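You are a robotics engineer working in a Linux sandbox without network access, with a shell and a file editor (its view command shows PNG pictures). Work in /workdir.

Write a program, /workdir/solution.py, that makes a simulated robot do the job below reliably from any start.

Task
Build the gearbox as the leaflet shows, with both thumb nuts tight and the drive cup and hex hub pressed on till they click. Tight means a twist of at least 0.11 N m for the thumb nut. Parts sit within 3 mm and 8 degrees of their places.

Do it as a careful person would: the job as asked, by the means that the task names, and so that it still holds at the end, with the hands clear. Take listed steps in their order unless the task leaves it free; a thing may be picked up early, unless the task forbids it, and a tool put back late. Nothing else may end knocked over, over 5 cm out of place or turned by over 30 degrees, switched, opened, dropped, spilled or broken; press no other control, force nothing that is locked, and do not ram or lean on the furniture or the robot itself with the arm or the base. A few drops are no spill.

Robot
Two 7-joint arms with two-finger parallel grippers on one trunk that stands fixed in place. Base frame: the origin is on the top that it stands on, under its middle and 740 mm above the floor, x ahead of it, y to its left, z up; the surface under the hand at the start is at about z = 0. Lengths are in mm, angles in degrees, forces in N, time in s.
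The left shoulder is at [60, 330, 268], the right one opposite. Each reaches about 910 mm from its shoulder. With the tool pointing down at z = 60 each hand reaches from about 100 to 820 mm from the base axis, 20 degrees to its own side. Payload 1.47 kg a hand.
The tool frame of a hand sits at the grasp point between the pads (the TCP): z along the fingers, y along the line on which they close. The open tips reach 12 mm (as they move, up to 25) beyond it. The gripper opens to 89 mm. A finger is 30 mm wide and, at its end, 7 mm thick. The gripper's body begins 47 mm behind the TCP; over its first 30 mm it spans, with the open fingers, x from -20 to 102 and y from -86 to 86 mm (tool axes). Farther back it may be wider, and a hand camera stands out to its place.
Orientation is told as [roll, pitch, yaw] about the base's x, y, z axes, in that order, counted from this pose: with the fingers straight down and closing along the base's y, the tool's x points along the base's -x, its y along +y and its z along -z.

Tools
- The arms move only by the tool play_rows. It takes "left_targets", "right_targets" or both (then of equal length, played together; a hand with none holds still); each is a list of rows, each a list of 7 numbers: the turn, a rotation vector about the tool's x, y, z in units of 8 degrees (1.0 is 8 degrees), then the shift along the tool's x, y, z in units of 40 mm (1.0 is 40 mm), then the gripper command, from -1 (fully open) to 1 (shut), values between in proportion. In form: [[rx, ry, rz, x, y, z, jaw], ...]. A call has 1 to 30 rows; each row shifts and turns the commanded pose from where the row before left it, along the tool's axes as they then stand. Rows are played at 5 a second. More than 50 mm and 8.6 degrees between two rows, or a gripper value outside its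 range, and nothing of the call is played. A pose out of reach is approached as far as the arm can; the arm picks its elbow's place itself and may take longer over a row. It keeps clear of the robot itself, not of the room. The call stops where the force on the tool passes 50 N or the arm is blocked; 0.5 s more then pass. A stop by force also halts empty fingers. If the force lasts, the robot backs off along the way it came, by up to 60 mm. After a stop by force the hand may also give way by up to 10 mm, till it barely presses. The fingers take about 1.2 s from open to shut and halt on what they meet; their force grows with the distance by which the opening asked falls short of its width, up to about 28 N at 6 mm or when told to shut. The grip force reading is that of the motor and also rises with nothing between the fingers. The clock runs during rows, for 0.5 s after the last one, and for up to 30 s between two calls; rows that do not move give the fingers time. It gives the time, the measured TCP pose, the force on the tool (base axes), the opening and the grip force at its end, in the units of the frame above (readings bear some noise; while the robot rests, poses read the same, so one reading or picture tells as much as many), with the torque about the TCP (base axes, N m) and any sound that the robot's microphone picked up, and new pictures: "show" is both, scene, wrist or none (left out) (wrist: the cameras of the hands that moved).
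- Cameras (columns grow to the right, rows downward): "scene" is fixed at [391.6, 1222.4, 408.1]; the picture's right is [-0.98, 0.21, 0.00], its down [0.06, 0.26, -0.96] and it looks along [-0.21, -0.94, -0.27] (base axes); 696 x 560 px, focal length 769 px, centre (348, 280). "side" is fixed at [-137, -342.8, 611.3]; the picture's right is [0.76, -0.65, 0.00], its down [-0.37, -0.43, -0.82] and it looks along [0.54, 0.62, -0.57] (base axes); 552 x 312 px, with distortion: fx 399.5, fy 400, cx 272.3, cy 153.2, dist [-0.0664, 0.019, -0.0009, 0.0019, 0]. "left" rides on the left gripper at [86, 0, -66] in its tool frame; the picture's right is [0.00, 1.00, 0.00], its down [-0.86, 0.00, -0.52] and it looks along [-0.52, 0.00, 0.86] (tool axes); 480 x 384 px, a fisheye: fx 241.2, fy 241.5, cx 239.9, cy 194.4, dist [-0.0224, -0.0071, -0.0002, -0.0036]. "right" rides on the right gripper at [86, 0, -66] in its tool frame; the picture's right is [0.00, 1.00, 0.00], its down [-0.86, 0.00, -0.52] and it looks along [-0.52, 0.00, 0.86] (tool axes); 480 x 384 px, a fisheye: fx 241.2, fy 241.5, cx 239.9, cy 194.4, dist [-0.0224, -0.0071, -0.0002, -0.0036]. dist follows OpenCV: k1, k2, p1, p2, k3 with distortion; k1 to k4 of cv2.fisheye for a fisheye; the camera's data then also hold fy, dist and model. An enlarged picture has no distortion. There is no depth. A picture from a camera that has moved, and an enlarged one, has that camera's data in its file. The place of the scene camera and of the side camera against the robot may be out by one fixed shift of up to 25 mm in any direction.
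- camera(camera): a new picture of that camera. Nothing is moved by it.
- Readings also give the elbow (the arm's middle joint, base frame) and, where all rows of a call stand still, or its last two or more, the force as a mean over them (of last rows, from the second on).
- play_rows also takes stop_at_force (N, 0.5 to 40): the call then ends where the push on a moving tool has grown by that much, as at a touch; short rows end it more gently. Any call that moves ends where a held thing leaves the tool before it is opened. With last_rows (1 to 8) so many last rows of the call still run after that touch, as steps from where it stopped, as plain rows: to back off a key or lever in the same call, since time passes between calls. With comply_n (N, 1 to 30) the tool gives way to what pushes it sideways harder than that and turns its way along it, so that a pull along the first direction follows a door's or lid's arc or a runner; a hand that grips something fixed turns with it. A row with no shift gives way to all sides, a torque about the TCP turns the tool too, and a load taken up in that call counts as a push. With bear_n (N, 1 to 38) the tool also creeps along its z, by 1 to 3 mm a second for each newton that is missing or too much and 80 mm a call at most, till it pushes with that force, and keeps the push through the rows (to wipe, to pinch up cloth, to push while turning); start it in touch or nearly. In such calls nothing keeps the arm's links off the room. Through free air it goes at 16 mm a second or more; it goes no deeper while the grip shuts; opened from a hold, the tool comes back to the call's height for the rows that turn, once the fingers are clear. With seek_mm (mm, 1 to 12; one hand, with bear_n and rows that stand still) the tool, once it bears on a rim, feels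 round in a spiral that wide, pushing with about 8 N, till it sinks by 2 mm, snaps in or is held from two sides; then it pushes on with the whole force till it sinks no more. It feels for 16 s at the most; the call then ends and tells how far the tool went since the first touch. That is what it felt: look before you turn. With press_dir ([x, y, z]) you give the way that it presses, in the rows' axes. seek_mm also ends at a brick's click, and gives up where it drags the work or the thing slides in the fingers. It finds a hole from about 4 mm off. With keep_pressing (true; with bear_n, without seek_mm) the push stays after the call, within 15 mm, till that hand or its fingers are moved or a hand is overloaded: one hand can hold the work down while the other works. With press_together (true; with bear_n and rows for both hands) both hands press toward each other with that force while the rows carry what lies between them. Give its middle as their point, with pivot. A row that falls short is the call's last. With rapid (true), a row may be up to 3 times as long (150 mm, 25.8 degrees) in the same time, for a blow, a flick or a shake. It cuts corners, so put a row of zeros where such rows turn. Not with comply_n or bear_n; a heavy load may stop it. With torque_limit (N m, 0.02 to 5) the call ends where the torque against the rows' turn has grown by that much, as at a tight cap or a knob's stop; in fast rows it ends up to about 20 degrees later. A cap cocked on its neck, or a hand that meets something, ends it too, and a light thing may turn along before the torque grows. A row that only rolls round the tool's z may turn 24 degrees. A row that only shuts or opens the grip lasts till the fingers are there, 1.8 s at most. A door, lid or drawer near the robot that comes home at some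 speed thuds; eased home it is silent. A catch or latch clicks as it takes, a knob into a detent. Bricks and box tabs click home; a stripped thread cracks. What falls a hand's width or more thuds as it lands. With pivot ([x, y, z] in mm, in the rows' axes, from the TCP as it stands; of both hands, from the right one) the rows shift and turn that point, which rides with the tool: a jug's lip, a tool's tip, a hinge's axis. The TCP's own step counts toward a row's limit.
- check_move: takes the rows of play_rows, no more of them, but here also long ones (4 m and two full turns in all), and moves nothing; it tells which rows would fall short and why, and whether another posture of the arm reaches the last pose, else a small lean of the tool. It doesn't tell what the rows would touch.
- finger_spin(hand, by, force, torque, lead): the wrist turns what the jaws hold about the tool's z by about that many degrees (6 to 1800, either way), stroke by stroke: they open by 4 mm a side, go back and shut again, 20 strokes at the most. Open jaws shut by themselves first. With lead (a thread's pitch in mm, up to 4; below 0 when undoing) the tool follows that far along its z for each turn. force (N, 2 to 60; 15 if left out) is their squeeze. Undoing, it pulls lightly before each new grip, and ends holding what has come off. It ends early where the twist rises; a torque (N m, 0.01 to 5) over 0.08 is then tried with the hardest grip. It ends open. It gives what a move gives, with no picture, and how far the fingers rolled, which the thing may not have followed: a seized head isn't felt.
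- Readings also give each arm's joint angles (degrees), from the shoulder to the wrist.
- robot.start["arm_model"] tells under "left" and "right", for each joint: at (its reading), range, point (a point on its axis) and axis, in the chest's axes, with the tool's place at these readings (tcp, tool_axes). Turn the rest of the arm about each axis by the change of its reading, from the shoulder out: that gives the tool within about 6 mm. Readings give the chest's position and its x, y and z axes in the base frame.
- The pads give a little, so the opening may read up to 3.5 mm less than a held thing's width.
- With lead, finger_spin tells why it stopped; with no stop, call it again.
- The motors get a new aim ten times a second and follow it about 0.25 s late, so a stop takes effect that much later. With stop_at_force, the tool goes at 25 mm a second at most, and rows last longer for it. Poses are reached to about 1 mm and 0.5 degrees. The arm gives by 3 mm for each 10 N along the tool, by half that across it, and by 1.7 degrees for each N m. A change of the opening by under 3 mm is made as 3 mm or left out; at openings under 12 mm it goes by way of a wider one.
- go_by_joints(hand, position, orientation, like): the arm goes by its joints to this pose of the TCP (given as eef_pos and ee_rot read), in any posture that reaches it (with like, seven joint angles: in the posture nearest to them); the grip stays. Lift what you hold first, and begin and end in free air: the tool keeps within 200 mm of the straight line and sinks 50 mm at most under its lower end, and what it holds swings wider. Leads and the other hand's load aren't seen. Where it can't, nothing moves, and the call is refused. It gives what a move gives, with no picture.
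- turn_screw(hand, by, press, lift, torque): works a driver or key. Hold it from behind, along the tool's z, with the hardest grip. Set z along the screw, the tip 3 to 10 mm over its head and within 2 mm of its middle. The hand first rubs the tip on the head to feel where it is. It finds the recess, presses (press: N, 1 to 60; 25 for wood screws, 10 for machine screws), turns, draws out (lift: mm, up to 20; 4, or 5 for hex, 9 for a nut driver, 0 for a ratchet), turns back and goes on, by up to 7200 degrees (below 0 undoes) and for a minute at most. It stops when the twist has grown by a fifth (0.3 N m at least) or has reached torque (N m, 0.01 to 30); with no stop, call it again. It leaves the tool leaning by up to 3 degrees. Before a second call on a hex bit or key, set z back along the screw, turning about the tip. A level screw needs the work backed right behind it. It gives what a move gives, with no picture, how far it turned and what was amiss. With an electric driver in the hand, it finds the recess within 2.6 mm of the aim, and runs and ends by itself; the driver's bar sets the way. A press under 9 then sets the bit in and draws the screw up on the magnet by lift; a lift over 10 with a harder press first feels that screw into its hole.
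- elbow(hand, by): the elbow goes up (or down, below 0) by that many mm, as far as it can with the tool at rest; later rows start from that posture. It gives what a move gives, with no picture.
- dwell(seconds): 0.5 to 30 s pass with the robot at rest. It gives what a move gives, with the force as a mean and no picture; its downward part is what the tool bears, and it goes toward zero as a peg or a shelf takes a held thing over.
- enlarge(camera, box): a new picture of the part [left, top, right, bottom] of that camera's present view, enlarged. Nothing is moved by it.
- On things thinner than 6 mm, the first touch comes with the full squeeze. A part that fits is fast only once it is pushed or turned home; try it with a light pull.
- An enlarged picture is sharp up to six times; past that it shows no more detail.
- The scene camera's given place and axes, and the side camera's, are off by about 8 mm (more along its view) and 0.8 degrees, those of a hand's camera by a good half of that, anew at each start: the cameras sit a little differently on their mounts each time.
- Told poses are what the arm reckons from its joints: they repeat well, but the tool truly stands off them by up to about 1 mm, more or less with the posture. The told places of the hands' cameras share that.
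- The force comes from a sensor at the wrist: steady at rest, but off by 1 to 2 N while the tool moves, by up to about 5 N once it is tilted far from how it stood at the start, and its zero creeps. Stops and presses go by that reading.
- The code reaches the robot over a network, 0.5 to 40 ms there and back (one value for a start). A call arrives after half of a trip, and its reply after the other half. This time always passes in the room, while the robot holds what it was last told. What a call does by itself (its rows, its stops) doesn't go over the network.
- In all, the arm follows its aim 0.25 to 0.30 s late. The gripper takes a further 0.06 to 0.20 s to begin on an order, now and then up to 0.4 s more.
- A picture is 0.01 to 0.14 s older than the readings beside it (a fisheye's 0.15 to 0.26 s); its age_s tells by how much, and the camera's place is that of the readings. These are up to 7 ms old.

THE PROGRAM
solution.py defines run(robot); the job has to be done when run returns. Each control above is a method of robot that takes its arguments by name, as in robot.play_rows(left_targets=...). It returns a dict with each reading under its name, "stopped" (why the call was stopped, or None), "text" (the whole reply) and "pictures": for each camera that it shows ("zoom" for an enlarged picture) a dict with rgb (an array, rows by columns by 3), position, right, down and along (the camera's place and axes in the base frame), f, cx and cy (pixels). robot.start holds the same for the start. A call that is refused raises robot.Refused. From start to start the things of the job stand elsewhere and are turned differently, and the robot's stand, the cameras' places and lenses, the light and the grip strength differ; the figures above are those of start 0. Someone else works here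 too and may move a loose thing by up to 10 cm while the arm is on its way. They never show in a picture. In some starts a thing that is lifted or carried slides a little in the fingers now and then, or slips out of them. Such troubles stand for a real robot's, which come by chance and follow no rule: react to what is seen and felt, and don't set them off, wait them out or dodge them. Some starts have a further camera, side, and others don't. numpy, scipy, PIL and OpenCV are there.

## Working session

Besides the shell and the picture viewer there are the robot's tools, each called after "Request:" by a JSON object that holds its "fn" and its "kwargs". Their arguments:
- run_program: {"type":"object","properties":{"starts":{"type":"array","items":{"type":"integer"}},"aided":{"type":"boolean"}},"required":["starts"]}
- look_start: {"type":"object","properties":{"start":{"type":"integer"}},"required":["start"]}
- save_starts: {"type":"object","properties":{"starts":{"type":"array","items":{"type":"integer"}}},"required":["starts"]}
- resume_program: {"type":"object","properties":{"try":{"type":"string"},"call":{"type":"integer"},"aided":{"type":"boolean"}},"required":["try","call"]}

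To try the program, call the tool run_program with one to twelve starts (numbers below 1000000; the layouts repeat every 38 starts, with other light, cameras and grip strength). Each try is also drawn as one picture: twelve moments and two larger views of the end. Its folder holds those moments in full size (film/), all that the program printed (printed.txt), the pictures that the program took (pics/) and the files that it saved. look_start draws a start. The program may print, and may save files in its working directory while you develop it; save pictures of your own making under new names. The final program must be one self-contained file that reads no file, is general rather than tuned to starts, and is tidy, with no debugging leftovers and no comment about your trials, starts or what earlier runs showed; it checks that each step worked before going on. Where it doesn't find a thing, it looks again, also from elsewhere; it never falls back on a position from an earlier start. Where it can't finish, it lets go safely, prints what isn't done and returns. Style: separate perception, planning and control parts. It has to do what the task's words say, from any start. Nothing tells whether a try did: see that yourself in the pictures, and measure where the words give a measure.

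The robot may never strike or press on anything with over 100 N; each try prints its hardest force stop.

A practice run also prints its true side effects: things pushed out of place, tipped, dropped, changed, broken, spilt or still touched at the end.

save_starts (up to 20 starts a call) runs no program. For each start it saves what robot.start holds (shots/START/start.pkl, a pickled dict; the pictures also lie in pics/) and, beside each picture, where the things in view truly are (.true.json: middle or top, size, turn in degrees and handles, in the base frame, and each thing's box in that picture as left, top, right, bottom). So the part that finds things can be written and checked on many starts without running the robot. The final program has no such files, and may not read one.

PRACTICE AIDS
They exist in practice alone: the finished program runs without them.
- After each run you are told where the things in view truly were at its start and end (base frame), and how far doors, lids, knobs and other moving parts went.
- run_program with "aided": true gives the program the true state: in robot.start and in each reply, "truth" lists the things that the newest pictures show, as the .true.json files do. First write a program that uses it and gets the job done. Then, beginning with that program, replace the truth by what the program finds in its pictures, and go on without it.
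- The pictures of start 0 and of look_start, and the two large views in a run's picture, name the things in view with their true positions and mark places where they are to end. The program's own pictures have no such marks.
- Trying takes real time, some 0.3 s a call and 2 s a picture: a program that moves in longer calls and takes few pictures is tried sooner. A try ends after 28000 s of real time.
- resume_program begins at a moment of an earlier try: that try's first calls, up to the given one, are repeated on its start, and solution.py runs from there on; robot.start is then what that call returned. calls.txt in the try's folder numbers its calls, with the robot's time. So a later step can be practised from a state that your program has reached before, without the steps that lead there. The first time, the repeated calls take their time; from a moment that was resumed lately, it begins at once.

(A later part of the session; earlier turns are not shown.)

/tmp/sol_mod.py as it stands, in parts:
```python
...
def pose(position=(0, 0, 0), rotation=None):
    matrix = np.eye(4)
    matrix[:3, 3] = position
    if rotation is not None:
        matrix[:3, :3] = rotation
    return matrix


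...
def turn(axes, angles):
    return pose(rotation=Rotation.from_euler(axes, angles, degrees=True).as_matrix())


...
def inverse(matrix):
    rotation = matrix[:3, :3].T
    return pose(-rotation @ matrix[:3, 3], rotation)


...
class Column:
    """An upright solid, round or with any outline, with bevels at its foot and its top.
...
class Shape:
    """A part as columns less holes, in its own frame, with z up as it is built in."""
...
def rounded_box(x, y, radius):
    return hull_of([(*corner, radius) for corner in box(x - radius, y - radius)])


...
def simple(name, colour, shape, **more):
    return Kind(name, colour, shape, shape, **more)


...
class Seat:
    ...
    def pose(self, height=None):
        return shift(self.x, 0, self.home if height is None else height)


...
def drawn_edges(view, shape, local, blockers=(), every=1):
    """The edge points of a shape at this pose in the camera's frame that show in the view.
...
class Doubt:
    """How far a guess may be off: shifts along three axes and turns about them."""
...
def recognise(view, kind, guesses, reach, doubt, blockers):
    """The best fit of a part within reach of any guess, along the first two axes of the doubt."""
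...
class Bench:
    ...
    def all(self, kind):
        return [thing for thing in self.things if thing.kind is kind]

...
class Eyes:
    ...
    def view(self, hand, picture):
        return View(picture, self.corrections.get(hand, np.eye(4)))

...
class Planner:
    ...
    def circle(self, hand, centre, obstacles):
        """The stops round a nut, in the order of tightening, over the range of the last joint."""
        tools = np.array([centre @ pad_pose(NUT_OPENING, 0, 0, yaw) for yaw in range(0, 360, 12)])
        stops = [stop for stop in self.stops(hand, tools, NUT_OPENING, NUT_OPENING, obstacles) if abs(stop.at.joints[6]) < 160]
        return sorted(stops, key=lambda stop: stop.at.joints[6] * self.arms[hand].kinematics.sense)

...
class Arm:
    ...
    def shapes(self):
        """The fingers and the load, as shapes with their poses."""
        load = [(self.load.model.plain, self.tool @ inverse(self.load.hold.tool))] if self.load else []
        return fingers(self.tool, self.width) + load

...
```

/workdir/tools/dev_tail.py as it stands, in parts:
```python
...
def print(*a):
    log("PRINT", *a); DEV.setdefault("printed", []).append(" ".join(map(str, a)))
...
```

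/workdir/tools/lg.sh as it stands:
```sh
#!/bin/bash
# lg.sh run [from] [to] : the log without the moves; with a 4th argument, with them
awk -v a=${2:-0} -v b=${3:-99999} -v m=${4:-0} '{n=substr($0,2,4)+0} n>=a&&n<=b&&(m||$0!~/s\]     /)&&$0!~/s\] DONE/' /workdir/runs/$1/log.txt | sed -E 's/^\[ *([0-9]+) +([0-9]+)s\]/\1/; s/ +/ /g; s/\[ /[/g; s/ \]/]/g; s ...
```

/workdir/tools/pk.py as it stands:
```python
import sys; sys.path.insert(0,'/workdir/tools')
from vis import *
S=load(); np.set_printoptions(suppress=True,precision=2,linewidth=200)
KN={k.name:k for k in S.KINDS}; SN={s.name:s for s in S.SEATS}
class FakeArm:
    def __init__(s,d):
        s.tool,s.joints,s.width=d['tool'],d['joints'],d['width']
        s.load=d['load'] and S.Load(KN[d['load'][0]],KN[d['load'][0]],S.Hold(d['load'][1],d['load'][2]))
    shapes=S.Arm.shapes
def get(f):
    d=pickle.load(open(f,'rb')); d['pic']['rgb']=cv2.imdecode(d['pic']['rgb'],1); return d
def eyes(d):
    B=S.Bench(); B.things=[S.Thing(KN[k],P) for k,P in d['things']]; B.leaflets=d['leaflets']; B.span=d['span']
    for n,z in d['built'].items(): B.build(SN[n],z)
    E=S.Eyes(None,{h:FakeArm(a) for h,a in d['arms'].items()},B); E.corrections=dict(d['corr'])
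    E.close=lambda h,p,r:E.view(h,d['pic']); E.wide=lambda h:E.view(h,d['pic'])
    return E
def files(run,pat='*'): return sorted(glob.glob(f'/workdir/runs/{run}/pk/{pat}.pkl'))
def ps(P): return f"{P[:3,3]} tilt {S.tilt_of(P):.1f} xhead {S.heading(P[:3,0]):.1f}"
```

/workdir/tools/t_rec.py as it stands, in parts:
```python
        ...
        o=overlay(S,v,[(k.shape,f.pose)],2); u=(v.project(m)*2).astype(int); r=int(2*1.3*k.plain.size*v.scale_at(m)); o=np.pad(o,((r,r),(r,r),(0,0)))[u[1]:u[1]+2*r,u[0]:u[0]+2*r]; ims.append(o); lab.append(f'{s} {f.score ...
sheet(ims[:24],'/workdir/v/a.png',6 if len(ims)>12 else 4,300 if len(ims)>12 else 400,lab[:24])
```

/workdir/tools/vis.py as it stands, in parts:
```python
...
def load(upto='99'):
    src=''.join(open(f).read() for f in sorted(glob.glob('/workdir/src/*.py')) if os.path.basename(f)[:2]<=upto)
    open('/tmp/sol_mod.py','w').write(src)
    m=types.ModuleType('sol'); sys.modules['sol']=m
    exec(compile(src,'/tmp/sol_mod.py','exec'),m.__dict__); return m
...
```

```bash
cd /workdir && bash tools/lg.sh 022_start6 | grep -v -E "calibration|leaflets" | cut -c1-140
```

```text
2 STEP find the kit
12 identify base l [321.9 -218.6] 0.65 [320.6 -191.5 1.3] t0.8 h-88.0 cpu 1
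18 measure base l 0.61 [321.2 -191.0 2.3] t0.9 h-87.5 moved [0.6 0.5 0.9]
21 measure base l 0.60 [317.7 -196.8 4.] t0.5 h-87.9 moved [-2.9 -5.3 2.7]
24 measure base l 0.63 [315.9 -190.4 1.3] t0.6 h-88.0 moved [-4.7 1.1 0.]
30 measure base r 0.68 [321.7 -190.4 -3.3] t0.1 h-87.5 moved [3.4 2.3 -3.3]
33 measure base r 0.66 [316.1 -193.1 -2.1] t0.9 h-87.6 moved [-2.2 -0.4 -2.1]
36 measure base r 0.64 [322.9 -196.1 -3.1] t0.5 h-87.8 moved [4.6 -3.4 -3.1]
41 identify cover r [441.1 97.6] 0.74 [446.1 91.7 0.3] t0.3 h-93.2 cpu 1
42 identify gear rack r [245.6 -355.8] 0.83 [245.7 -354.4 -0.2] t1.3 h90.0 cpu 1
43 identify bearing rack r [345.3 29.2] 0.63 [338.8 31.8 0.4] t0.9 h89.0 cpu 0
44 identify output gear r [437.1 -230.8] 0.70 [440.3 -230.5 -0.2] t0.2 h4.1 cpu 1
45 identify cluster gear r [400.0 -307.] 0.68 [401.4 -307.2 -0.] t0.2 h-0.3 cpu 1
46 identify input gear r [454.7 -299.2] 0.76 [454.3 -302.0 -0.] t0.2 h19.2 cpu 0
47 identify drive cup r [249.5 -228.8] 0.54 [250.6 -244.7 3.9] t87.6 h105.3 cpu 1
48 identify thumb nut r [415.6 -146.7] 0.89 [415.9 -146.8 -0.1] t0.1 h0.0 cpu 0
49 identify thumb nut r [366.8 -432.1] 0.73 [367.0 -430.7 -0.] t0.2 h0.0 cpu 0
50 identify hex hub r [443.0 74.1] 0.32 - cpu 1
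51 identify hex hub r [138.1 -191.7] 0.65 [132.4 -204.0 8.] t88.3 h84.3 cpu 1
52 identify bearing r [310.1 -4.] 0.80 [314.2 -6.2 8.1] t0.6 h-0.0 cpu 1
53 identify bearing r [355.1 -6.] 0.81 [356.7 -6.9 8.2] t0.6 h-0.0 cpu 1
54 identify bearing r [312.1 81.9] 0.80 [317.5 75.6 13.] t0.0 h0.0 cpu 1
55 identify bearing r [312.1 39.] 0.80 [316.7 33.5 13.] t0.0 h0.0 cpu 1
56 identify bearing r [357.0 39.] 0.80 [358.8 32.9 13.] t0.0 h0.0 cpu 1
57 identify bearing r [357.0 81.9] 0.79 [359.5 75.0 13.] t0.0 h0.0 cpu 1
57 STEP bring the base within both hands' reach
57 STEP fit the IN bearing in the base
61 measure bearing r 0.83 [316.6 -9.4 12.7] t0.4 h-55.3 moved [2.4 -3.2 4.6]
61 close_on the bearing right [316.6 -9.6 40.7] lean 0 cost 0.5
65 PRINT fit the IN bearing in the base: the bearing left the fingers
69 identify bearing r [332.8 -65.2] 0.82 [332.9 -66.1 -0.2] t0.3 h0.0 cpu 1
73 measure bearing r 0.86 [333.1 -66.0 -0.3] t0.4 h-71.8 moved [0.2 0.1 -0.2]
73 close_on the bearing right [333.1 -66.2 27.6] lean 0 cost 0.7
79 load bearing 0.86 raw/used [-1.6 0.3 1.4] [-0.3 0.3 0.2] 0.8
80 measure base r 0.63 [320.0 -194.0 -0.2] t0.6 h-87.7 moved [0.1 -0.6 -0.2]
82 lower IN bearing in the base True foot 8.5
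85 measure base r 0.69 [320.3 -193.4 -0.1] t0.6 h-87.9 moved [0.4 0.6 0.1]
86 seated IN bearing in the base 5.73 0.82 [-0.3 -0.0 5.7] t0.8
86 STEP fit the middle bearing in the base
90 measure bearing r 0.82 [358.7 -10.3 12.8] t0.3 h-60.8 moved [2.1 -3.4 4.7]
90 close_on the bearing right [358.7 -10.5 40.7] lean 0 cost 0.4
96 load bearing 0.84 raw/used [-1.6 -0.3 1.4] [-0.3 -0.2 0.2] 0.5
97 measure base r 0.70 [320.4 -193.5 0.] t0.6 h-87.8 moved [0.1 -0.1 0.1]
99 lower middle bearing in the base True foot 7.6
102 measure base r 0.72 [320.3 -193.0 0.1] t0.6 h-87.8 moved [-0.1 0.5 0.1]
103 seated middle bearing in the base 3.56 0.83 [0.8 0.0 3.6] t0.4
103 STEP fit the OUT bearing in the base
107 measure bearing r 0.83 [317.5 33.0 12.8] t0.4 h-108.0 moved [0.8 -0.5 -0.2]
107 close_on the bearing right [317.7 33.0 40.7] lean 0 cost 0.5
113 load bearing 0.85 raw/used [-1.5 0.4 1.5] [-0.3 0.3 0.3] 0.8
114 measure base r 0.79 [320.5 -193.4 0.2] t0.6 h-87.9 moved [0.2 -0.3 0.1]
116 lower OUT bearing in the base True foot 7.1
119 measure base r 0.76 [320.3 -192.8 -0.3] t0.7 h-88.2 moved [-0.3 0.5 -0.5]
120 seated OUT bearing in the base 5.87 0.85 [-0.4 0.3 5.9] t0.4
120 STEP fit the input gear
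124 measure input gear r 0.75 [454.5 -303.1 -0.] t0.2 h-115.9 moved [0.1 -1.1 -0.]
124 close_on the input gear right [454.6 -303.2 64.7] lean 0 cost 0.3
130 load input gear 0.63 raw/used [-1.4 0.1 1.1] [-0.3 0.1 -0.2] 0.3
131 measure base r 0.74 [320.4 -192.2 0.] t0.5 h-88.0 moved [0.1 0.7 0.3]
133 lower input gear True foot 5.5
136 measure base r 0.65 [319.5 -191.7 0.1] t0.5 h-87.8 moved [-0.9 0.4 0.1]
137 seated input gear 3.92 0.74 [0.6 -0.0 3.9] t0.1
137 STEP fit the cluster gear
141 measure cluster gear r 0.68 [401.9 -308.4 -0.2] t0.2 h-106.1 moved [0.4 -1.2 -0.2]
141 close_on the cluster gear right [402.0 -308.6 54.5] lean 0 cost 0.4
143 PRINT fit the cluster gear: the fingers shut to 0.0 mm on the cluster gear
149 measure cluster gear r 0.13 [403.0 -313.9 0.] t0.0 h-57.2 moved [1.2 -5.5 0.2]
151 identify cluster gear r [445.1 -363.9] 0.64 [444.4 -365.0 1.7] t26.1 h89.7 cpu 1
151 PRINT fit the cluster gear: the cluster gear is not where it was
154 measure cluster gear r 0.62 [444.0 -364.3 2.1] t26.3 h83.5 moved [-0.4 0.7 0.4]
154 close_on the cluster gear right [445.5 -350.7 53.2] lean 4 cost 0.5
157 PRINT fit the cluster gear: the cluster gear left the fingers
161 identify cluster gear r [437.6 -340.7] 0.68 [443.2 -340.5 1.7] t26.2 h140.7 cpu 1
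165 measure cluster gear r 0.59 [443.4 -339.9 2.] t26.0 h146.3 moved [0.2 0.6 0.2]
165 close_on the cluster gear right [432.3 -332.5 53.2] lean 4 cost 0.6
171 load cluster gear 0.67 raw/used [-0.1 0.6 0.7] [-0.4 0.4 0.9] 0.5
172 measure base r 0.76 [320.0 -192.1 0.2] t0.6 h-87.8 moved [0.6 -0.3 0.]
174 lower cluster gear True foot 5.9
177 measure base r 0.77 [319.6 -192.0 0.2] t0.6 h-87.9 moved [-0.4 0.0 0.]
178 seated cluster gear 4.04 0.62 [-0.3 0.4 4.] t0.3
178 STEP fit the output gear
182 measure output gear r 0.76 [440.7 -231.6 -0.3] t0.2 h-95.9 moved [0.5 -1.1 -0.1]
182 close_on the output gear right [440.9 -231.8 64.5] lean 0 cost 0.3
188 load output gear 0.62 raw/used [-0.4 -0.2 -0.2] [-0.0 -0.1 -0.6] 0.4
189 measure base r 0.75 [319.7 -192.4 0.4] t0.6 h-87.8 moved [0.1 -0.4 0.2]
191 lower output gear True foot 5.7
194 measure base r 0.67 [319.9 -192.3 0.3] t0.5 h-87.7 moved [0.1 0.2 -0.1]
195 seated output gear 3.74 0.76 [0.2 -0.7 3.7] t0.0
195 STEP fit the cover
204 measure cover l 0.60 [445.0 90.8 0.3] t0.3 h-93.2 moved [-1.1 -0.8 0.]
204 close_on the cover left [444.3 75.9 37.6] lean 0 cost 0.4
210 load cover 0.63 raw/used [-0.8 0.4 0.4] [-0.1 0.3 -0.2] 0.1
211 measure base l 0.59 [318.0 -191.7 0.1] t0.4 h-87.2 moved [-1.8 0.5 -0.2]
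214 lower cover True foot 10.6
217 measure base l 0.61 [317.9 -191.6 0.2] t0.2 h-87.3 moved [-0.2 0.2 0.1]
218 seated cover 10.5 0.64 [0.5 0.0 10.5] t0.4
218 STEP fit the IN thumb nut
222 measure thumb nut l 0.87 [414.6 -146.8 0.] t0.1 h145.4 moved [-1.3 -0.0 0.1]
222 close_on the thumb nut left [414.5 -146.7 30.] lean 0 cost 0.4
228 load thumb nut 0.85 raw/used [-1.1 -0.2 0.9] [-0.2 -0.1 -0.] 0.5
229 measure base l 0.61 [317.8 -191.6 1.1] t0.4 h-87.4 moved [-0.0 -0.0 0.8]
231 lower IN thumb nut True foot 47.9
234 measure base l 0.60 [317.4 -191.1 1.1] t0.3 h-87.0 moved [-0.4 0.5 0.]
235 seated IN thumb nut 47.62 0.87 [0.7 0.1 47.6] t0.3
235 STEP tighten the IN thumb nut
242 measure base r 0.60 [319.2 -191.8 0.3] t0.1 h-87.0 moved [1.7 -0.7 -0.7]
242 close_on the gearbox right [323.8 -259.5 73.] lean 35 cost 2.0
249 measure base l 0.59 [317.4 -189.7 -0.4] t0.8 h-87.0 moved [-1.8 2.0 -0.7]
249 close_on the thumb nut left [314.3 -130.6 77.7] lean 0 cost 0.5
260 measure base r 0.59 [318.6 -191.9 0.1] t0.3 h-86.4 moved [1.2 -2.2 0.5]
261 seated IN thumb nut 45.22 0.83 [-0.7 0.2 45.2] t0.3
261 STEP fit the OUT thumb nut
265 measure thumb nut r 0.67 [366.8 -432.5 -0.1] t0.1 h-114.7 moved [-0.2 -1.8 -0.]
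265 close_on the thumb nut right [366.7 -432.6 29.9] lean 0 cost 0.6
271 load thumb nut 0.76 raw/used [-1.9 0.1 1.6] [-0.4 0.1 0.1] 0.0
272 measure base r 0.62 [317.7 -192.1 0.] t0.6 h-86.4 moved [-0.9 -0.1 -0.1]
274 lower OUT thumb nut True foot 47.3
277 measure base r 0.62 [318.1 -192.5 0.1] t0.8 h-86.5 moved [0.3 -0.4 0.1]
278 seated OUT thumb nut 48.26 0.62 [-0.7 -0.2 48.3] t0.1
278 STEP tighten the OUT thumb nut
285 measure base l 0.51 [316.4 -193.0 0.2] t0.2 h-85.8 moved [-1.7 -0.5 0.1]
285 close_on the gearbox left [313.1 -131.4 76.5] lean 35 cost 1.6
291 measure base r 0.64 [317.8 -192.5 0.] t0.1 h-85.9 moved [1.4 0.4 -0.2]
291 close_on the thumb nut right [322.5 -258.6 76.8] lean 0 cost 0.5
301 measure base l 0.53 [316.4 -193.2 0.5] t0.4 h-85.4 moved [-1.4 -0.7 0.5]
302 seated OUT thumb nut 45.15 0.61 [1.3 0.2 45.2] t0.2
302 STEP fit the IN bearing in the cover
306 measure bearing l 0.79 [357.9 32.4 13.] t0.1 h-56.4 moved [-1.0 -0.6 0.1]
306 close_on the bearing left [357.9 32.3 41.] lean 0 cost 0.4
312 load bearing 0.74 raw/used [0.6 0.4 -1.4] [0.1 0.3 -0.9] 1.3
313 measure base l 0.60 [316.9 -190.8 0.9] t0.4 h-85.8 moved [0.5 2.5 0.4]
315 lower IN bearing in the cover True foot 41.2
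318 measure base l 0.63 [316.4 -190.1 0.6] t0.4 h-85.6 moved [-0.5 0.7 -0.3]
319 seated IN bearing in the cover 37.13 0.80 [0.1 0.5 37.1] t0.1
319 STEP fit the middle bearing in the cover
323 measure bearing l 0.81 [315.7 75.3 13.] t0.2 h-145.5 moved [-1.8 -0.3 0.1]
323 close_on the bearing left [315.8 75.2 41.] lean 0 cost 0.5
327 PRINT fit the middle bearing in the cover: the bearing left the fingers
331 identify bearing l [448.1 -65.3] 0.17 - cpu 1
332 identify bearing l [455.8 57.5] 0.16 - cpu 1
333 identify bearing l [490.3 47.9] 0.17 - cpu 1
334 identify bearing l [480.7 -307.] 0.16 - cpu 1
338 identify bearing l [333.8 -22.9] 0.78 [336.5 -23.3 7.9] t0.3 h0.0 cpu 2
342 measure bearing l 0.80 [336.6 -23.2 7.7] t0.5 h-139.4 moved [0.1 0.1 -0.2]
342 close_on the bearing left [348.0 -20.2 35.8] lean 0 cost 0.9
344 PRINT fit the middle bearing in the cover: the fingers shut to 7.3 mm on the bearing
350 measure bearing l 0.76 [338.0 -27.7 7.8] t0.3 h-144.5 moved [1.3 -4.6 0.]
353 measure bearing l 0.78 [337.3 -28.1 7.8] t0.3 h-175.1 moved [-0.6 -0.4 0.]
353 close_on the bearing left [340.4 -39.5 35.8] lean 0 cost 0.9
354 PRINT fit the middle bearing in the cover: the fingers met something on the way to the bearing
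360 measure bearing l 0.82 [338.7 -24.3 0.] t0.0 h103.0 moved [1.4 3.8 -7.8]
361 measure bearing l 0.83 [338.7 -24.3 0.] t0.0 h-130.1 moved [-0.0 -0.1 -0.]
361 PRINT fit the middle bearing in the cover: neither hand can get at the bearing
364 measure bearing l 0.81 [361.7 65.3 13.] t0.0 h-73.9 moved [2.2 -9.6 0.]
365 measure bearing l 0.80 [361.7 65.3 13.] t0.0 h11.6 moved [0.0 -0.0 -0.]
365 close_on the bearing left [361.7 65.3 40.9] lean 0 cost 0.4
371 load bearing 0.78 raw/used [0.2 0.5 -1.2] [0.0 0.4 -1.] 1.1
372 measure base l 0.64 [316.3 -190.1 0.5] t0.6 h-85.8 moved [-0.2 -0.0 -0.1]
375 lower middle bearing in the cover True foot 40.6
378 measure base l 0.69 [315.3 -189.7 0.4] t0.8 h-86.0 moved [-0.9 0.4 -0.1]
379 seated middle bearing in the cover 37.61 0.84 [-0.1 0.1 37.6] t0.3
379 STEP fit the OUT bearing in the cover
379 PRINT fit the OUT bearing in the cover: neither hand can get at the bearing
379 PRINT fit the OUT bearing in the cover: neither hand can get at the bearing
379 PRINT fit the OUT bearing in the cover: neither hand can get at the bearing
379 PRINT fit the OUT bearing in the cover: neither hand can get at the bearing
379 GIVEN UP fit the OUT bearing in the cover
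379 STEP take the hands away
382 PRINT Not done: fit the OUT bearing in the cover; fit the drive cup; press the drive cup home; fit the hex hub; press the hex hub home
```

```bash
cd /workdir && bash tools/lg.sh 022_start6 323 361 1 | grep -v identify | cut -c1-160; cat > tools/ov.py <<'E'
import sys,glob,cv2,numpy as np
run=sys.argv[1]; cols=int(sys.argv[2]); size=int(sys.argv[3])
fs=[f for a in sys.argv[4:] for f in sorted(glob.glob(f'/workdir/runs/{run}/ov/{int(a):04d}_*'))]
ims=[]
for f in fs:
    i=cv2.imread(f); s=size/max(i.shape[:2]); i=cv2.resize(i,None,fx=s,fy=s,interpolation=cv2.INTER_AREA)
    i=np.pad(i,((0,size-i.shape[0]),(0,size-i.shape[1]),(0,0))); cv2.putText(i,f.split('/')[-1][:-4],(4,16),0,0.5,(0,255,255),1); ims.append(i)
while len(ims)%cols: ims.append(np.zeros_like(ims[0]))
cv2.imwrite('/workdir/v/a.png',np.vstack([np.hstack(ims[k:k+cols]) for k in range(0,len(ims),cols)]))
E
python tools/ov.py 022_start6 3 420 338 342 350 353 360 364
```

```text
323 measure bearing l 0.81 [315.7 75.3 13.] t0.2 h-145.5 moved [-1.8 -0.3 0.1]
323 close_on the bearing left [315.8 75.2 41.] lean 0 cost 0.5
324 play_ l 17 {'saf': 5} [316.0 75.0 41.] [-0.1 -0.1 165.] w 34.3 F [0.3 -0.8 0.] Tz 0.01 4s 
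325 play_ l 1 [316.0 75.0 41.] [-0.1 -0.1 165.] w 21.3 F [0.2 -0.9 0.1] Tz 0.01 2s 
326 play_ l 6 [315.6 75.1 115.9] [0.0 -0.1 165.] w 21.3 F [0.4 -0.4 -0.3] Tz 0.01 3s 
327 go_by l [333.0 -62.4 142.7] [0.1 -0.2 119.4] w 0.0 F [-1.7 -2.2 0.2] Tz 0.01 3s stopped (left hand): the held thing left the tool
327 PRINT fit the middle bearing in the cover: the bearing left the fingers
328 go_by l [321.9 -125.4 182.9] [0.0 0.1 80.] w 0.0 F [0.2 -0.6 -0.1] Tz 0.01 2s 
335 go_by l [363.6 -51.6 131.3] [0.0 0.0 -159.9] w 0.0 F [0.5 -0.7 0.4] Tz 0.01 5s 
339 play_ l 1 [363.6 -51.7 131.2] [-0.1 0.0 -160.] w 33.9 F [0.5 -0.6 0.4] Tz 0.01 3s 
340 play_ l 2 [348.0 -20.1 110.6] [-0.1 0.5 -164.9] w 33.9 F [0.3 -0.7 0.4] Tz 0.02 1s 
342 measure bearing l 0.80 [336.6 -23.2 7.7] t0.5 h-139.4 moved [0.1 0.1 -0.2]
342 close_on the bearing left [348.0 -20.2 35.8] lean 0 cost 0.9
343 play_ l 17 {'saf': 5} [348.5 -20.4 35.6] [-0.2 0.5 -164.8] w 33.9 F [0.6 -0.4 0.6] Tz 0.0 4s 
344 play_ l 1 [349.0 -20.6 37.2] [-0.1 0.6 -164.8] w 7.3 F [0.1 -0.7 3.5] Tz 0.0 3s 
344 PRINT fit the middle bearing in the cover: the fingers shut to 7.3 mm on the bearing
345 play_ l 1 [349.1 -20.2 37.2] [0.1 0.5 -164.8] w 16.1 F [0.2 0.0 4.8] Tz -0.01 3s 
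346 play_ l 6 [348.8 -20.0 110.4] [-0.1 0.5 -164.8] w 16.1 F [0.4 -0.5 0.] Tz 0.0 2s 
347 play_ l 1 [348.8 -20.0 110.3] [-0.1 0.5 -164.8] w 33.9 F [0.3 -0.5 0.2] Tz 0.0 2s 
348 go_by l [324.8 -20.4 111.2] [-0.3 0.4 165.] w 33.9 F [0.5 -0.9 0.6] Tz 0.01 1s 
350 measure bearing l 0.76 [338.0 -27.7 7.8] t0.3 h-144.5 moved [1.3 -4.6 0.]
351 go_by l [340.6 -39.0 111.] [-0.2 0.1 104.9] w 33.9 F [0.4 -0.5 0.2] Tz 0.01 2s 
353 measure bearing l 0.78 [337.3 -28.1 7.8] t0.3 h-175.1 moved [-0.6 -0.4 0.]
353 close_on the bearing left [340.4 -39.5 35.8] lean 0 cost 0.9
354 play_ l 17 {'saf': 5} [340.5 -40.1 40.9] [-0.3 0.1 105.] w 33.9 F [0.5 -0.6 1.1] Tz 0.01 5s stopped in row 17 (left hand): FORCE; the 
354 PRINT fit the middle bearing in the cover: the fingers met something on the way to the bearing
355 play_ l 1 [340.6 -40.1 40.9] [0.2 0.2 105.] w 40.9 F [0.6 -0.8 0.2] Tz 0.0 2s 
356 play_ l 6 [341.1 -39.5 115.5] [0.2 0.3 105.] w 40.9 F [0.4 -0.7 -0.1] Tz 0.01 2s 
357 play_ l 1 [341.1 -39.5 115.4] [0.2 0.3 105.] w 33.9 F [0.3 -0.7 -0.1] Tz 0.01 1s 
358 go_by l [333.9 -39.7 111.] [-0.1 0.4 74.8] w 33.9 F [0.5 -0.9 0.5] Tz 0.01 2s 
360 measure bearing l 0.82 [338.7 -24.3 0.] t0.0 h103.0 moved [1.4 3.8 -7.8]
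361 measure bearing l 0.83 [338.7 -24.3 0.] t0.0 h-130.1 moved [-0.0 -0.1 -0.]
361 PRINT fit the middle bearing in the cover: neither hand can get at the bearing
```

View /workdir/v/a.png

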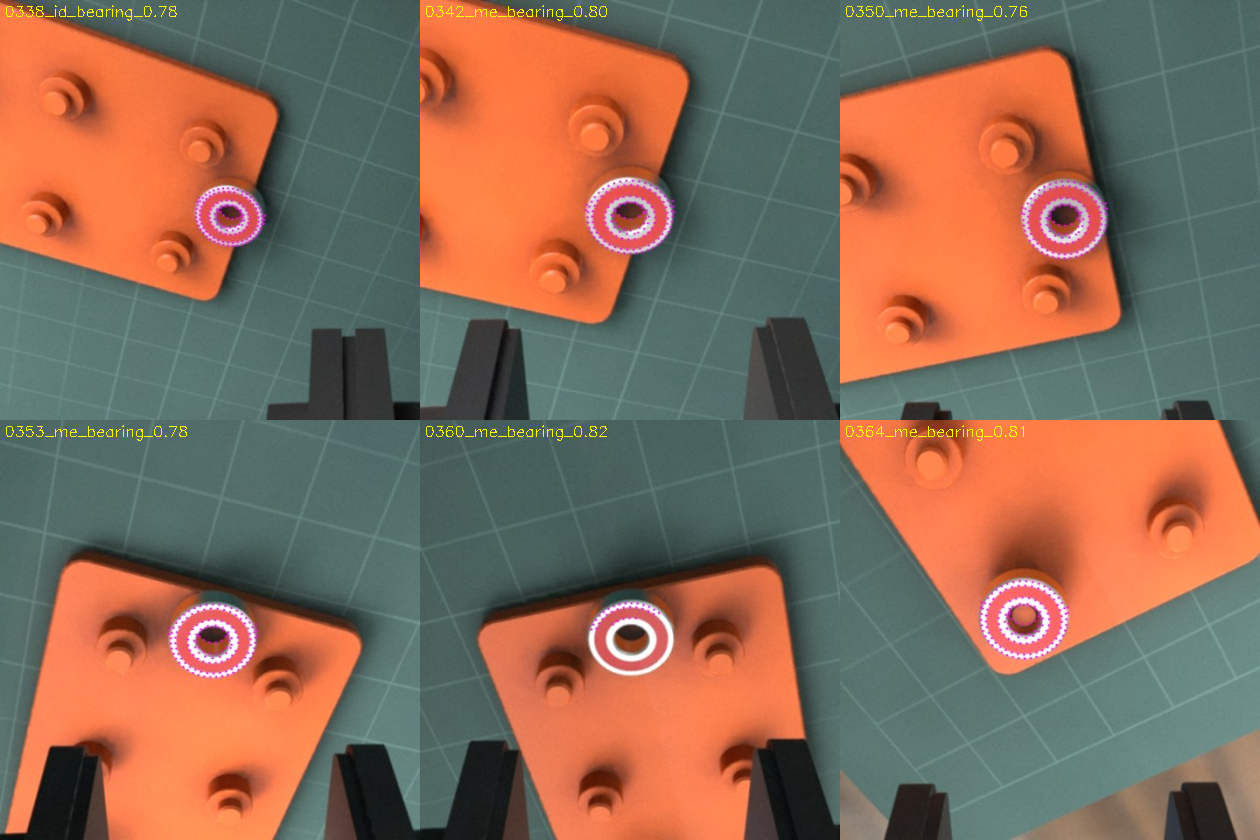

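```bash
cd /workdir && ls runs/022_start6/ runs/022_start6/pics | head -20; ls shots | tr '\n' ' '; python - <<'E'
import json,glob
f=sorted(glob.glob('shots/6/pics/*scene.true.json'))[0]
for t in json.load(open(f)) if isinstance(json.load(open(f)),list) else json.load(open(f))['things']:
    if 'rack' in t['name'] or 'bearing' in t['name']: print(t)
E
cat src/10_solids.py | head -150
```

```text
runs/022_start6/:
calls.txt
film
film.png
log.txt
ov
pics
pk
printed.txt
solution.py

runs/022_start6/pics:
000_left.json
000_left.png
000_right.json
000_right.png
000_scene.json
000_scene.png
000_side.json
000_side.png
0 1 10 11 12 13 14 15 16 17 18 19 2 20 21 22 23 24 25 26 27 28 29 3 30 31 32 33 34 35 36 37 4 5 6 7 8 9 {'name': 'skate bearing', 'centre': [318.0, 75.0, 17.0], 'size': [22.0, 22.0, 7.0], 'yaw': -91.0, 'tilt': 0, 'foot_top_z': [13.0, 20.0], 'box': [336, 488, 362, 511]}
{'name': 'skate bearing', 'centre': [317.0, 33.0, 17.0], 'size': [22.0, 22.0, 7.0], 'yaw': -91.0, 'tilt': 0, 'foot_top_z': [13.0, 20.0], 'box': [355, 460, 380, 481]}
{'name': 'skate bearing', 'centre': [316.0, -9.0, 17.0], 'size': [22.0, 22.0, 7.0], 'yaw': -91.0, 'tilt': 0, 'foot_top_z': [13.0, 20.0], 'box': [373, 435, 396, 454]}
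{'name': 'skate bearing', 'centre': [360.0, 74.0, 17.0], 'size': [22.0, 22.0, 7.0], 'yaw': -91.0, 'tilt': 0, 'foot_top_z': [13.0, 20.0], 'box': [293, 475, 318, 497]}
{'name': 'skate bearing', 'centre': [359.0, 32.0, 17.0], 'size': [22.0, 22.0, 7.0], 'yaw': -91.0, 'tilt': 0, 'foot_top_z': [13.0, 20.0], 'box': [314, 448, 338, 469]}
{'name': 'skate bearing', 'centre': [358.0, -10.0, 17.0], 'size': [22.0, 22.0, 7.0], 'yaw': -91.0, 'tilt': 0, 'foot_top_z': [13.0, 20.0], 'box': [333, 424, 355, 443]}
{'name': 'gear rack', 'centre': [245.0, -355.0, 6.0], 'size': [164.0, 50.0, 11.0], 'yaw': -90.0, 'tilt': 0, 'foot_top_z': [0.0, 11.0], 'box': [495, 283, 556, 350]}
# ======================================================================================
# The kit: shapes, colours, and the order of assembly
# ======================================================================================

class Column:
    """An upright solid, round or with any outline, with bevels at its foot and its top.

    As a hole, its bevels flare outward. Unless it is drawn, its edges are not looked for.
    """

    def __init__(self, section, foot, top, bevels=(0.0, 0.0), at=(0.0, 0.0), drawn=True):
        self.foot, self.top, self.bevels, self.drawn = foot, top, bevels, drawn
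        self.at = np.array(at, float)
        self.corners = None if np.isscalar(section) else np.array(section, float)
        self.radius = float(section if self.corners is None else np.hypot(*self.corners.T).max())

    @cached_property
    def table(self):
        """The signed distance to the outline on a grid, the grid's half size and its cell."""
        half = np.abs(self.corners).max(axis=0) + 2
        cell = max(0.1, half.max() / 500)
        grid = np.zeros((2 * half[::-1] / cell).astype(int) + 2, np.uint8)
        cv2.fillPoly(grid, [np.round((self.corners + half) / cell * 16).astype(np.int32)], 1, shift=4)
        inside = cv2.distanceTransform(grid, cv2.DIST_L2, 5)
        outside = cv2.distanceTransform(1 - grid, cv2.DIST_L2, 5)
        return (inside - outside - grid) * cell, half, cell

    def inset(self, points):
        """How far these points lie inside the section."""
        x, y = points[..., 0] - self.at[0], points[..., 1] - self.at[1]
        if self.corners is None:
            return self.radius - np.sqrt(x * x + y * y)
        table, half, cell = self.table
        near_x, near_y = np.clip(x, -half[0], half[0]), np.clip(y, -half[1], half[1])
        inset = table[((near_y + half[1]) / cell + 0.5).astype(int),
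                      ((near_x + half[0]) / cell + 0.5).astype(int)]
        beyond = np.sqrt((x - near_x) ** 2 + (y - near_y) ** 2)
        return np.sign(inset) * np.sqrt(inset ** 2 + beyond ** 2 - 1.7 * inset * beyond)

    def depth(self, points, hole=False):
        """How far these points lie inside the column."""
        inset = self.inset(points)
        ends = []
        for bevel, within in zip(self.bevels, (points[..., 2] - self.foot, self.top - points[..., 2])):
            if hole and bevel:
                inset = np.maximum(inset, (inset + bevel - within) * 0.7)
                within = within + 1.0
            elif bevel:
                within = np.minimum(within, (inset + within - bevel) * 0.7)
            ends.append(within)
        return np.minimum(inset, np.minimum(*ends))

    def gap(self, points):
        """How far these points lie from the column; negative inside."""
        beside = -self.inset(points)
        beyond = np.maximum(self.foot - points[..., 2], points[..., 2] - self.top)
        return (np.sqrt(np.maximum(beside, 0) ** 2 + np.maximum(beyond, 0) ** 2)
                + np.minimum(np.maximum(beside, beyond), 0))

    def rim(self, height, inward=0.0, spacing=0.8):
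        """Points round the section at this height, with their tangents."""
        if self.corners is None:
            outward = polygon(max(24, int(2 * np.pi * self.radius / spacing)), 1.0)
            xy = outward * self.radius
        else:
            sides = np.roll(self.corners, -1, axis=0) - self.corners
            counts = np.maximum(1, np.linalg.norm(sides, axis=1) / (1.5 * spacing)).astype(int)
            side = np.repeat(np.arange(len(sides)), counts)
            share = np.concatenate([(np.arange(n) + 0.5) / n for n in counts])
            xy = self.corners[side] + sides[side] * share[:, None]
            outward = unit(sides[side, ::-1] * (1, -1))
        xy = xy + self.at - inward * outward
        return np.c_[xy, np.full(len(xy), height), -outward[:, 1], outward[:, 0], 0 * xy[:, 0]]

    def edges(self, hole=False):
        rims = []
        for end, bevel, way in zip((self.foot, self.top), self.bevels, (1, -1)):
            rims.append(self.rim(end, -bevel if hole else bevel))
            if bevel >= 0.7:
                rims.append(self.rim(end + way * bevel))
        return np.vstack(rims)

    def contours(self, eye):
        """Points on the two lines along which the wall turns away from the eye."""
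        toward = eye[:2] - self.at
        away = np.hypot(*toward)
        if away < 1.05 * self.radius or not self.drawn:
            return np.empty((0, 6))
        if self.corners is None:
            angles = np.arctan2(toward[1], toward[0]) + np.arccos(self.radius / away) * np.array([-1, 1])
            sides = self.radius * np.c_[np.cos(angles), np.sin(angles)]
        else:
            bearing = self.corners @ (toward[1], -toward[0]) / ((toward - self.corners) @ toward)
            sides = self.corners[[bearing.argmin(), bearing.argmax()]]
        spacing = 0.7 / max(away / distance(eye, np.r_[self.at, self.top]), 0.3)
        return np.vstack([upright_line(self.at + side, self.foot + self.bevels[0] + 0.4,
                                       self.top - self.bevels[1], spacing) for side in sides])


class Shape:
    """A part as columns less holes, in its own frame, with z up as it is built in."""

    def __init__(self, solids, holes=(), marks=()):
        self.solids, self.holes, self.marks = solids, holes, marks
        self.hull = np.vstack([solid.rim(z, spacing=3.0)[:, :3] for solid in solids
                               for z in (solid.foot, solid.top)])
        self.middle = (self.hull.min(axis=0) + self.hull.max(axis=0)) / 2
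        self.size = float(np.linalg.norm(self.hull - self.middle, axis=1).max())

    @cached_property
    def edges(self):
        edges = np.vstack([solid.edges() for solid in self.solids if solid.drawn]
                          + [hole.edges(hole=True) for hole in self.holes] + list(self.marks))
        return edges[np.abs(self.depth(edges[:, :3])) < 0.4]

    def depth(self, points):
        """How far these points lie inside the part; negative outside."""
        depth = reduce(np.maximum, [solid.depth(points) for solid in self.solids])
        return reduce(np.minimum, [-hole.depth(points, hole=True) for hole in self.holes], depth)

    def gap(self, points):
        """How far these points lie from the part, its holes taken as filled."""
        return reduce(np.minimum, [solid.gap(points) for solid in self.solids])

    def hides(self, points, eye, margin=-0.08):
        """Which of these points the part hides from the eye."""
        way = unit(eye - points)
        closest = np.sum((self.middle - points) * way, axis=1)
        passes = np.linalg.norm(points + way * np.maximum(closest, 0)[:, None] - self.middle,
                                axis=1) < self.size + 1
        hidden = np.zeros(len(points), bool)
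        steps = np.r_[0.35, 0.7, 1.2, 2, 3, np.arange(4.5, 2 * self.size, max(2, self.size / 25))]
        first = np.maximum(closest[passes] - self.size, 0)
        samples = points[passes, None] + way[passes, None] * (first[:, None] + steps)[..., None]
        hidden[passes] = (self.depth(samples) > -margin).any(axis=1)
        return hidden

    def seen_edges(self, eye, every=1):
        """The edge points, with tangents, that show from the eye."""
        edges = np.vstack([self.edges] + [solid.contours(eye) for solid in self.solids])[::every]
        return edges[~self.hides(edges[:, :3], eye)]


class Stack(Shape):
    """Upright parts built together. A member is a shape, its offset, and whether it is drawn."""

    def __init__(self, members):
        self.members = members
        super().__init__([Column(solid.radius if solid.corners is None else solid.corners,
                                 solid.foot + at[2], solid.top + at[2], at=solid.at + at[:2])
```

```bash
cd /workdir && cat > /tmp/r1.py <<'E'
import sys; sys.path.insert(0,'/workdir/tools')
from pk import *
import itertools
# fit rack with free plate height / shoulder / pin
ims=[]
for n in ('0342','0350','0353','0360'):
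    d=get(files('022_start6',n+'*')[0]); E=eyes(d); v=E.view(d['hand'],d['pic'])
    rack=E.bench.all(S.BEARING_RACK)[0]; bl=[e for a in E.arms.values() for e in a.shapes()]
    res=[]
    for plate,pin in itertools.product((5,6,7,8),(17,18,19,20,21)):
        sh=S.Shape([S.Column(S.rounded_box(61,40,7.5),0,plate,(0,0.5))]+[S.Column(6,plate,13,at=p) for p in S.PEGS]+[S.Column(3.8,13,pin,(0,0.5),at=p) for p in S.PEGS])
        k=S.simple('r',S.ORANGE,sh,period=180,round=False)
        f=S.recognise(v,k,[rack.pose@S.turn('z',a) for a in (-4,-2,0,2,4)],12,S.Doubt((4,4,0.4),(0.3,0.3,6)),bl)
        res.append((round(f.score,3),plate,pin,f.pose,sh))
    res.sort(key=lambda r:-r[0]); print(n,[r[:3] for r in res[:5]],ps(res[0][3]))
    im=np.clip(v.rgb*1.1,0,255).astype(np.uint8)
    _,px,_=S.drawn_edges(v,res[0][4],S.inverse(v.pose)@res[0][3],bl,2)
    for p in px: cv2.circle(im,tuple(int(round(x*16)) for x in p),10,(0,0,255),-1,cv2.LINE_AA,4)
    ims.append(cv2.resize(im,(640,640)))
cv2.imwrite('/workdir/v/a.png',np.vstack([np.hstack(ims[:2]),np.hstack(ims[2:])])[...,::-1])
E
python /tmp/r1.py; grep -h -i "bearing rack" shots/*/pics/*.true.json | head -3; python - <<'E'
import json,glob
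for f in sorted(glob.glob('/workdir/shots/6/pics/*.true.json')):
    print(f,[ (t['name'],t['centre'],t['size']) for t in json.load(open(f)) if 'rack' in t['name']])
E
```

```text
0342 [(0.239, 6, 21), (0.238, 6, 17), (0.231, 6, 20), (0.207, 5, 17), (0.206, 6, 19)] [335.54  28.55   0.3 ] tilt 0.8 xhead 89.2
0350 [(0.353, 7, 17), (0.326, 7, 18), (0.321, 7, 21), (0.314, 7, 20), (0.306, 6, 18)] [339.65  21.36   0.33] tilt 0.8 xhead 88.5
0353 [(0.422, 7, 19), (0.419, 7, 21), (0.417, 7, 20), (0.414, 7, 17), (0.414, 8, 20)] [339.19  20.68   0.62] tilt 0.9 xhead 88.3
0360 [(0.355, 7, 21), (0.349, 8, 20), (0.341, 5, 20), (0.34, 7, 18), (0.339, 7, 19)] [339.16  20.34   0.57] tilt 0.8 xhead 88.5
{"time_s": 0.0, "things": [{"name": "gearbox base", "centre": [375.0, -255.0, 27.0], "size": [144.0, 58.0, 54.0], "yaw": 31.0, "tilt": 0, "foot_top_z": [0.0, 54.0], "box": [28, 21, 145, 145]}, {"name": "skate bearing", "centre": [260.0, -19.0, 17.0], "size": [22.0, 22.0, 7.0], "yaw": -92.0, "tilt": 0, "foot_top_z": [13.0, 20.0], "box": [273, -32, 297, -13]}, {"name": "skate bearing", "centre": [259.0, -61.0, 17.0], "size": [22.0, 22.0, 7.0], "yaw": -92.0, "tilt": 0, "foot_top_z": [13.0, 20.0], "box": [235, -34, 257, -17]}, {"name": "skate bearing", "centre": [258.0, -103.0, 17.0], "size": [22.0, 22.0, 7.0], "yaw": -92.0, "tilt": 0, "foot_top_z": [13.0, 20.0], "box": [194, -35, 218, -16]}, {"name": "skate bearing", "centre": [302.0, -21.0, 17.0], "size": [22.0, 22.0, 7.0], "yaw": -92.0, "tilt": 0, "foot_top_z": [13.0, 20.0], "box": [273, -3, 296, 18]}, {"name": "skate bearing", "centre": [301.0, -63.0, 17.0], "size": [22.0, 22.0, 7.0], "yaw": -92.0, "tilt": 0, "foot_top_z": [13.0, 20.0], "box": [234, -4, 256, 14]}, {"name": "skate bearing", "centre": [300.0, -105.0, 17.0], "size": [22.0, 22.0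, 7.0], "yaw": -92.0, "tilt": 0, "foot_top_z": [13.0, 20.0], "box": [193, -5, 216, 16]}, {"name": "input gear", "centre": [372.0, -378.0, 28.0], "size": [19.0, 19.0, 55.0], "yaw": 141.0, "tilt": 0, "foot_top_z": [0.0, 55.0], "box": [12, 89, 42, 116]}, {"name": "cluster gear", "centre": [124.0, -500.0, 21.0], "size": [42.0, 42.0, 42.0], "yaw": 155.0, "tilt": 0, "foot_top_z": [0.0, 42.0]}, {"name": "output gear", "centre": [338.0, -478.0, 28.0], "size": [44.0, 44.0, 55.0], "yaw": 6.0, "tilt": 0, "foot_top_z": [0.0, 55.0], "box": [-11, 74, 15, 117]}, {"name": "gearbox cover", "centre": [461.0, -51.0, 16.0], "size": [144.0, 58.0, 33.0], "yaw": 169.0, "tilt": 0, "foot_top_z": [0.0, 33.0], "box": [228, 79, 289, 200]}, {"name": "thumb nut", "centre": [366.0, -140.0, 7.0], "size": [18.0, 18.0, 13.0], "yaw": -162.0, "tilt": 0, "foot_top_z": [0.0, 13.0], "box": [166, 55, 185, 71]}, {"name": "thumb nut", "centre": [390.0, -433.0, 7.0], "size": [18.0, 18.0, 13.0], "yaw": -175.0, "tilt": 0, "foot_top_z": [0.0, 13.0], "box": [13, 109, 25, 124]}, {"name": "drive cup", "centre": [417.0, -379.0, 8.0], "size": [16.0, 16.0, 26.0], "yaw": -46.0, "tilt": 90, "foot_top_z": [0.0, 16.0], "box": [32, 115, 46, 138]}, {"name": "hex hub", "centre": [83.0, -421.0, 8.0], "size": [20.0, 17.0, 24.0], "yaw": 175.0, "tilt": 88, "foot_top_z": [0.0, 17.0]}, {"name": "bearing rack", "centre": [280.0, -62.0, 9.0], "size": [122.0, 80.0, 17.0], "yaw": -92.0, "tilt": 0, "foot_top_z": [0.0, 17.0], "box": [180, -33, 313, 29]}]}
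{"time_s": 0.0, "things": [{"name": "gearbox base", "centre": [375.0, -255.0, 27.0], "size": [144.0, 58.0, 54.0], "yaw": 31.0, "tilt": 0, "foot_top_z": [0.0, 54.0], "box": [370, 63, 421, 160]}, {"name": "skate bearing", "centre": [260.0, -19.0, 17.0], "size": [22.0, 22.0, 7.0], "yaw": -92.0, "tilt": 0, "foot_top_z": [13.0, 20.0], "box": [474, 74, 484, 92]}, {"name": "skate bearing", "centre": [259.0, -61.0, 17.0], "size": [22.0, 22.0, 7.0], "yaw": -92.0, "tilt": 0, "foot_top_z": [13.0, 20.0], "box": [464, 66, 479, 87]}, {"name": "skate bearing", "centre": [258.0, -103.0, 17.0], "size": [22.0, 22.0, 7.0], "yaw": -92.0, "tilt": 0, "foot_top_z": [13.0, 20.0], "box": [453, 58, 469, 80]}, {"name": "skate bearing", "centre": [302.0, -21.0, 17.0], "size": [22.0, 22.0, 7.0], "yaw": -92.0, "tilt": 0, "foot_top_z": [13.0, 20.0], "box": [473, 93, 485, 111]}, {"name": "skate bearing", "centre": [301.0, -63.0, 17.0], "size": [22.0, 22.0, 7.0], "yaw": -92.0, "tilt": 0, "foot_top_z": [13.0, 20.0], "box": [464, 87, 477, 105]}, {"name": "skate bearing", "centre": [300.0, -105.0, 17.0], "size": [22.0, 22.0, 7.0], "yaw": -92.0, "tilt": 0, "foot_top_z": [13.0, 20.0], "box": [453, 80, 467, 100]}, {"name": "input gear", "centre": [372.0, -378.0, 28.0], "size": [19.0, 19.0, 55.0], "yaw": 141.0, "tilt": 0, "foot_top_z": [0.0, 55.0], "box": [316, 91, 341, 110]}, {"name": "cluster gear", "centre": [124.0, -500.0, 21.0], "size": [42.0, 42.0, 42.0], "yaw": 155.0, "tilt": 0, "foot_top_z": [0.0, 42.0], "box": [213, -65, 251, -54]}, {"name": "output gear", "centre": [338.0, -478.0, 28.0], "size": [44.0, 44.0, 55.0], "yaw": 6.0, "tilt": 0, "foot_top_z": [0.0, 55.0], "box": [230, 51, 271, 90]}, {"name": "gearbox cover", "centre": [461.0, -51.0, 16.0], "size": [144.0, 58.0, 33.0], "yaw": 169.0, "tilt": 0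, "foot_top_z": [0.0, 33.0], "box": [433, 130, 478, 207]}, {"name": "thumb nut", "centre": [366.0, -140.0, 7.0], "size": [18.0, 18.0, 13.0], "yaw": -162.0, "tilt": 0, "foot_top_z": [0.0, 13.0], "box": [437, 112, 448, 126]}, {"name": "thumb nut", "centre": [390.0, -433.0, 7.0], "size": [18.0, 18.0, 13.0], "yaw": -175.0, "tilt": 0, "foot_top_z": [0.0, 13.0], "box": [277, 102, 291, 117]}, {"name": "drive cup", "centre": [417.0, -379.0, 8.0], "size": [16.0, 16.0, 26.0], "yaw": -46.0, "tilt": 90, "foot_top_z": [0.0, 16.0], "box": [309, 120, 331, 142]}, {"name": "hex hub", "centre": [83.0, -421.0, 8.0], "size": [20.0, 17.0, 24.0], "yaw": 175.0, "tilt": 88, "foot_top_z": [0.0, 17.0]}, {"name": "bearing rack", "centre": [280.0, -62.0, 9.0], "size": [122.0, 80.0, 17.0], "yaw": -92.0, "tilt": 0, "foot_top_z": [0.0, 17.0], "box": [432, 44, 492, 120]}]}
{"time_s": 0.0, "things": [{"name": "gearbox base", "centre": [375.0, -255.0, 27.0], "size": [144.0, 58.0, 54.0], "yaw": 31.0, "tilt": 0, "foot_top_z": [0.0, 54.0], "box": [251, 313, 334, 354]}, {"name": "skate bearing", "centre": [260.0, -19.0, 17.0], "size": [22.0, 22.0, 7.0], "yaw": -92.0, "tilt": 0, "foot_top_z": [13.0, 20.0], "box": [208, 409, 225, 421]}, {"name": "skate bearing", "centre": [259.0, -61.0, 17.0], "size": [22.0, 22.0, 7.0], "yaw": -92.0, "tilt": 0, "foot_top_z": [13.0, 20.0], "box": [234, 398, 250, 410]}, {"name": "skate bearing", "centre": [258.0, -103.0, 17.0], "size": [22.0, 22.0, 7.0], "yaw": -92.0, "tilt": 0, "foot_top_z": [13.0, 20.0], "box": [257, 388, 273, 400]}, {"name": "skate bearing", "centre": [302.0, -21.0, 17.0], "size": [22.0, 22.0, 7.0], "yaw": -92.0, "tilt": 0, "foot_top_z": [13.0, 20.0], "box": [192, 398, 208, 410]}, {"name": "skate bearing", "centre": [301.0, -63.0, 17.0], "size": [22.0, 22.0,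 7.0], "yaw": -92.0, "tilt": 0, "foot_top_z": [13.0, 20.0], "box": [217, 388, 232, 399]}, {"name": "skate bearing", "centre": [300.0, -105.0, 17.0], "size": [22.0, 22.0, 7.0], "yaw": -92.0, "tilt": 0, "foot_top_z": [13.0, 20.0], "box": [240, 378, 255, 389]}, {"name": "input gear", "centre": [372.0, -378.0, 28.0], "size": [19.0, 19.0, 55.0], "yaw": 141.0, "tilt": 0, "foot_top_z": [0.0, 55.0], "box": [339, 296, 350, 325]}, {"name": "cluster gear", "centre": [124.0, -500.0, 21.0], "size": [42.0, 42.0, 42.0], "yaw": 155.0, "tilt": 0, "foot_top_z": [0.0, 42.0], "box": [507, 334, 515, 347]}, {"name": "output gear", "centre": [338.0, -478.0, 28.0], "size": [44.0, 44.0, 55.0], "yaw": 6.0, "tilt": 0, "foot_top_z": [0.0, 55.0], "box": [386, 286, 410, 315]}, {"name": "gearbox cover", "centre": [461.0, -51.0, 16.0], "size": [144.0, 58.0, 33.0], "yaw": 169.0, "tilt": 0, "foot_top_z": [0.0, 33.0], "box": [135, 334, 184, 389]}, {"name": "thumb nut", "centre": [366.0, -140.0, 7.0], "size": [18.0, 18.0, 13.0], "yaw": -162.0, "tilt": 0, "foot_top_z": [0.0, 13.0], "box": [234, 361, 246, 372]}, {"name": "thumb nut", "centre": [390.0, -433.0, 7.0], "size": [18.0, 18.0, 13.0], "yaw": -175.0, "tilt": 0, "foot_top_z": [0.0, 13.0]}, {"name": "drive cup", "centre": [417.0, -379.0, 8.0], "size": [16.0, 16.0, 26.0], "yaw": -46.0, "tilt": 90, "foot_top_z": [0.0, 16.0], "box": [323, 307, 332, 320]}, {"name": "hex hub", "centre": [83.0, -421.0, 8.0], "size": [20.0, 17.0, 24.0], "yaw": 175.0, "tilt": 88, "foot_top_z": [0.0, 17.0]}, {"name": "bearing rack", "centre": [280.0, -62.0, 9.0], "size": [122.0, 80.0, 17.0], "yaw": -92.0, "tilt": 0, "foot_top_z": [0.0, 17.0], "box": [183, 382, 282, 435]}]}Traceback (most recent call last):
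  File "<stdin>", line 3, in <module>
TypeError: string indices must be integers, not 'str'
```

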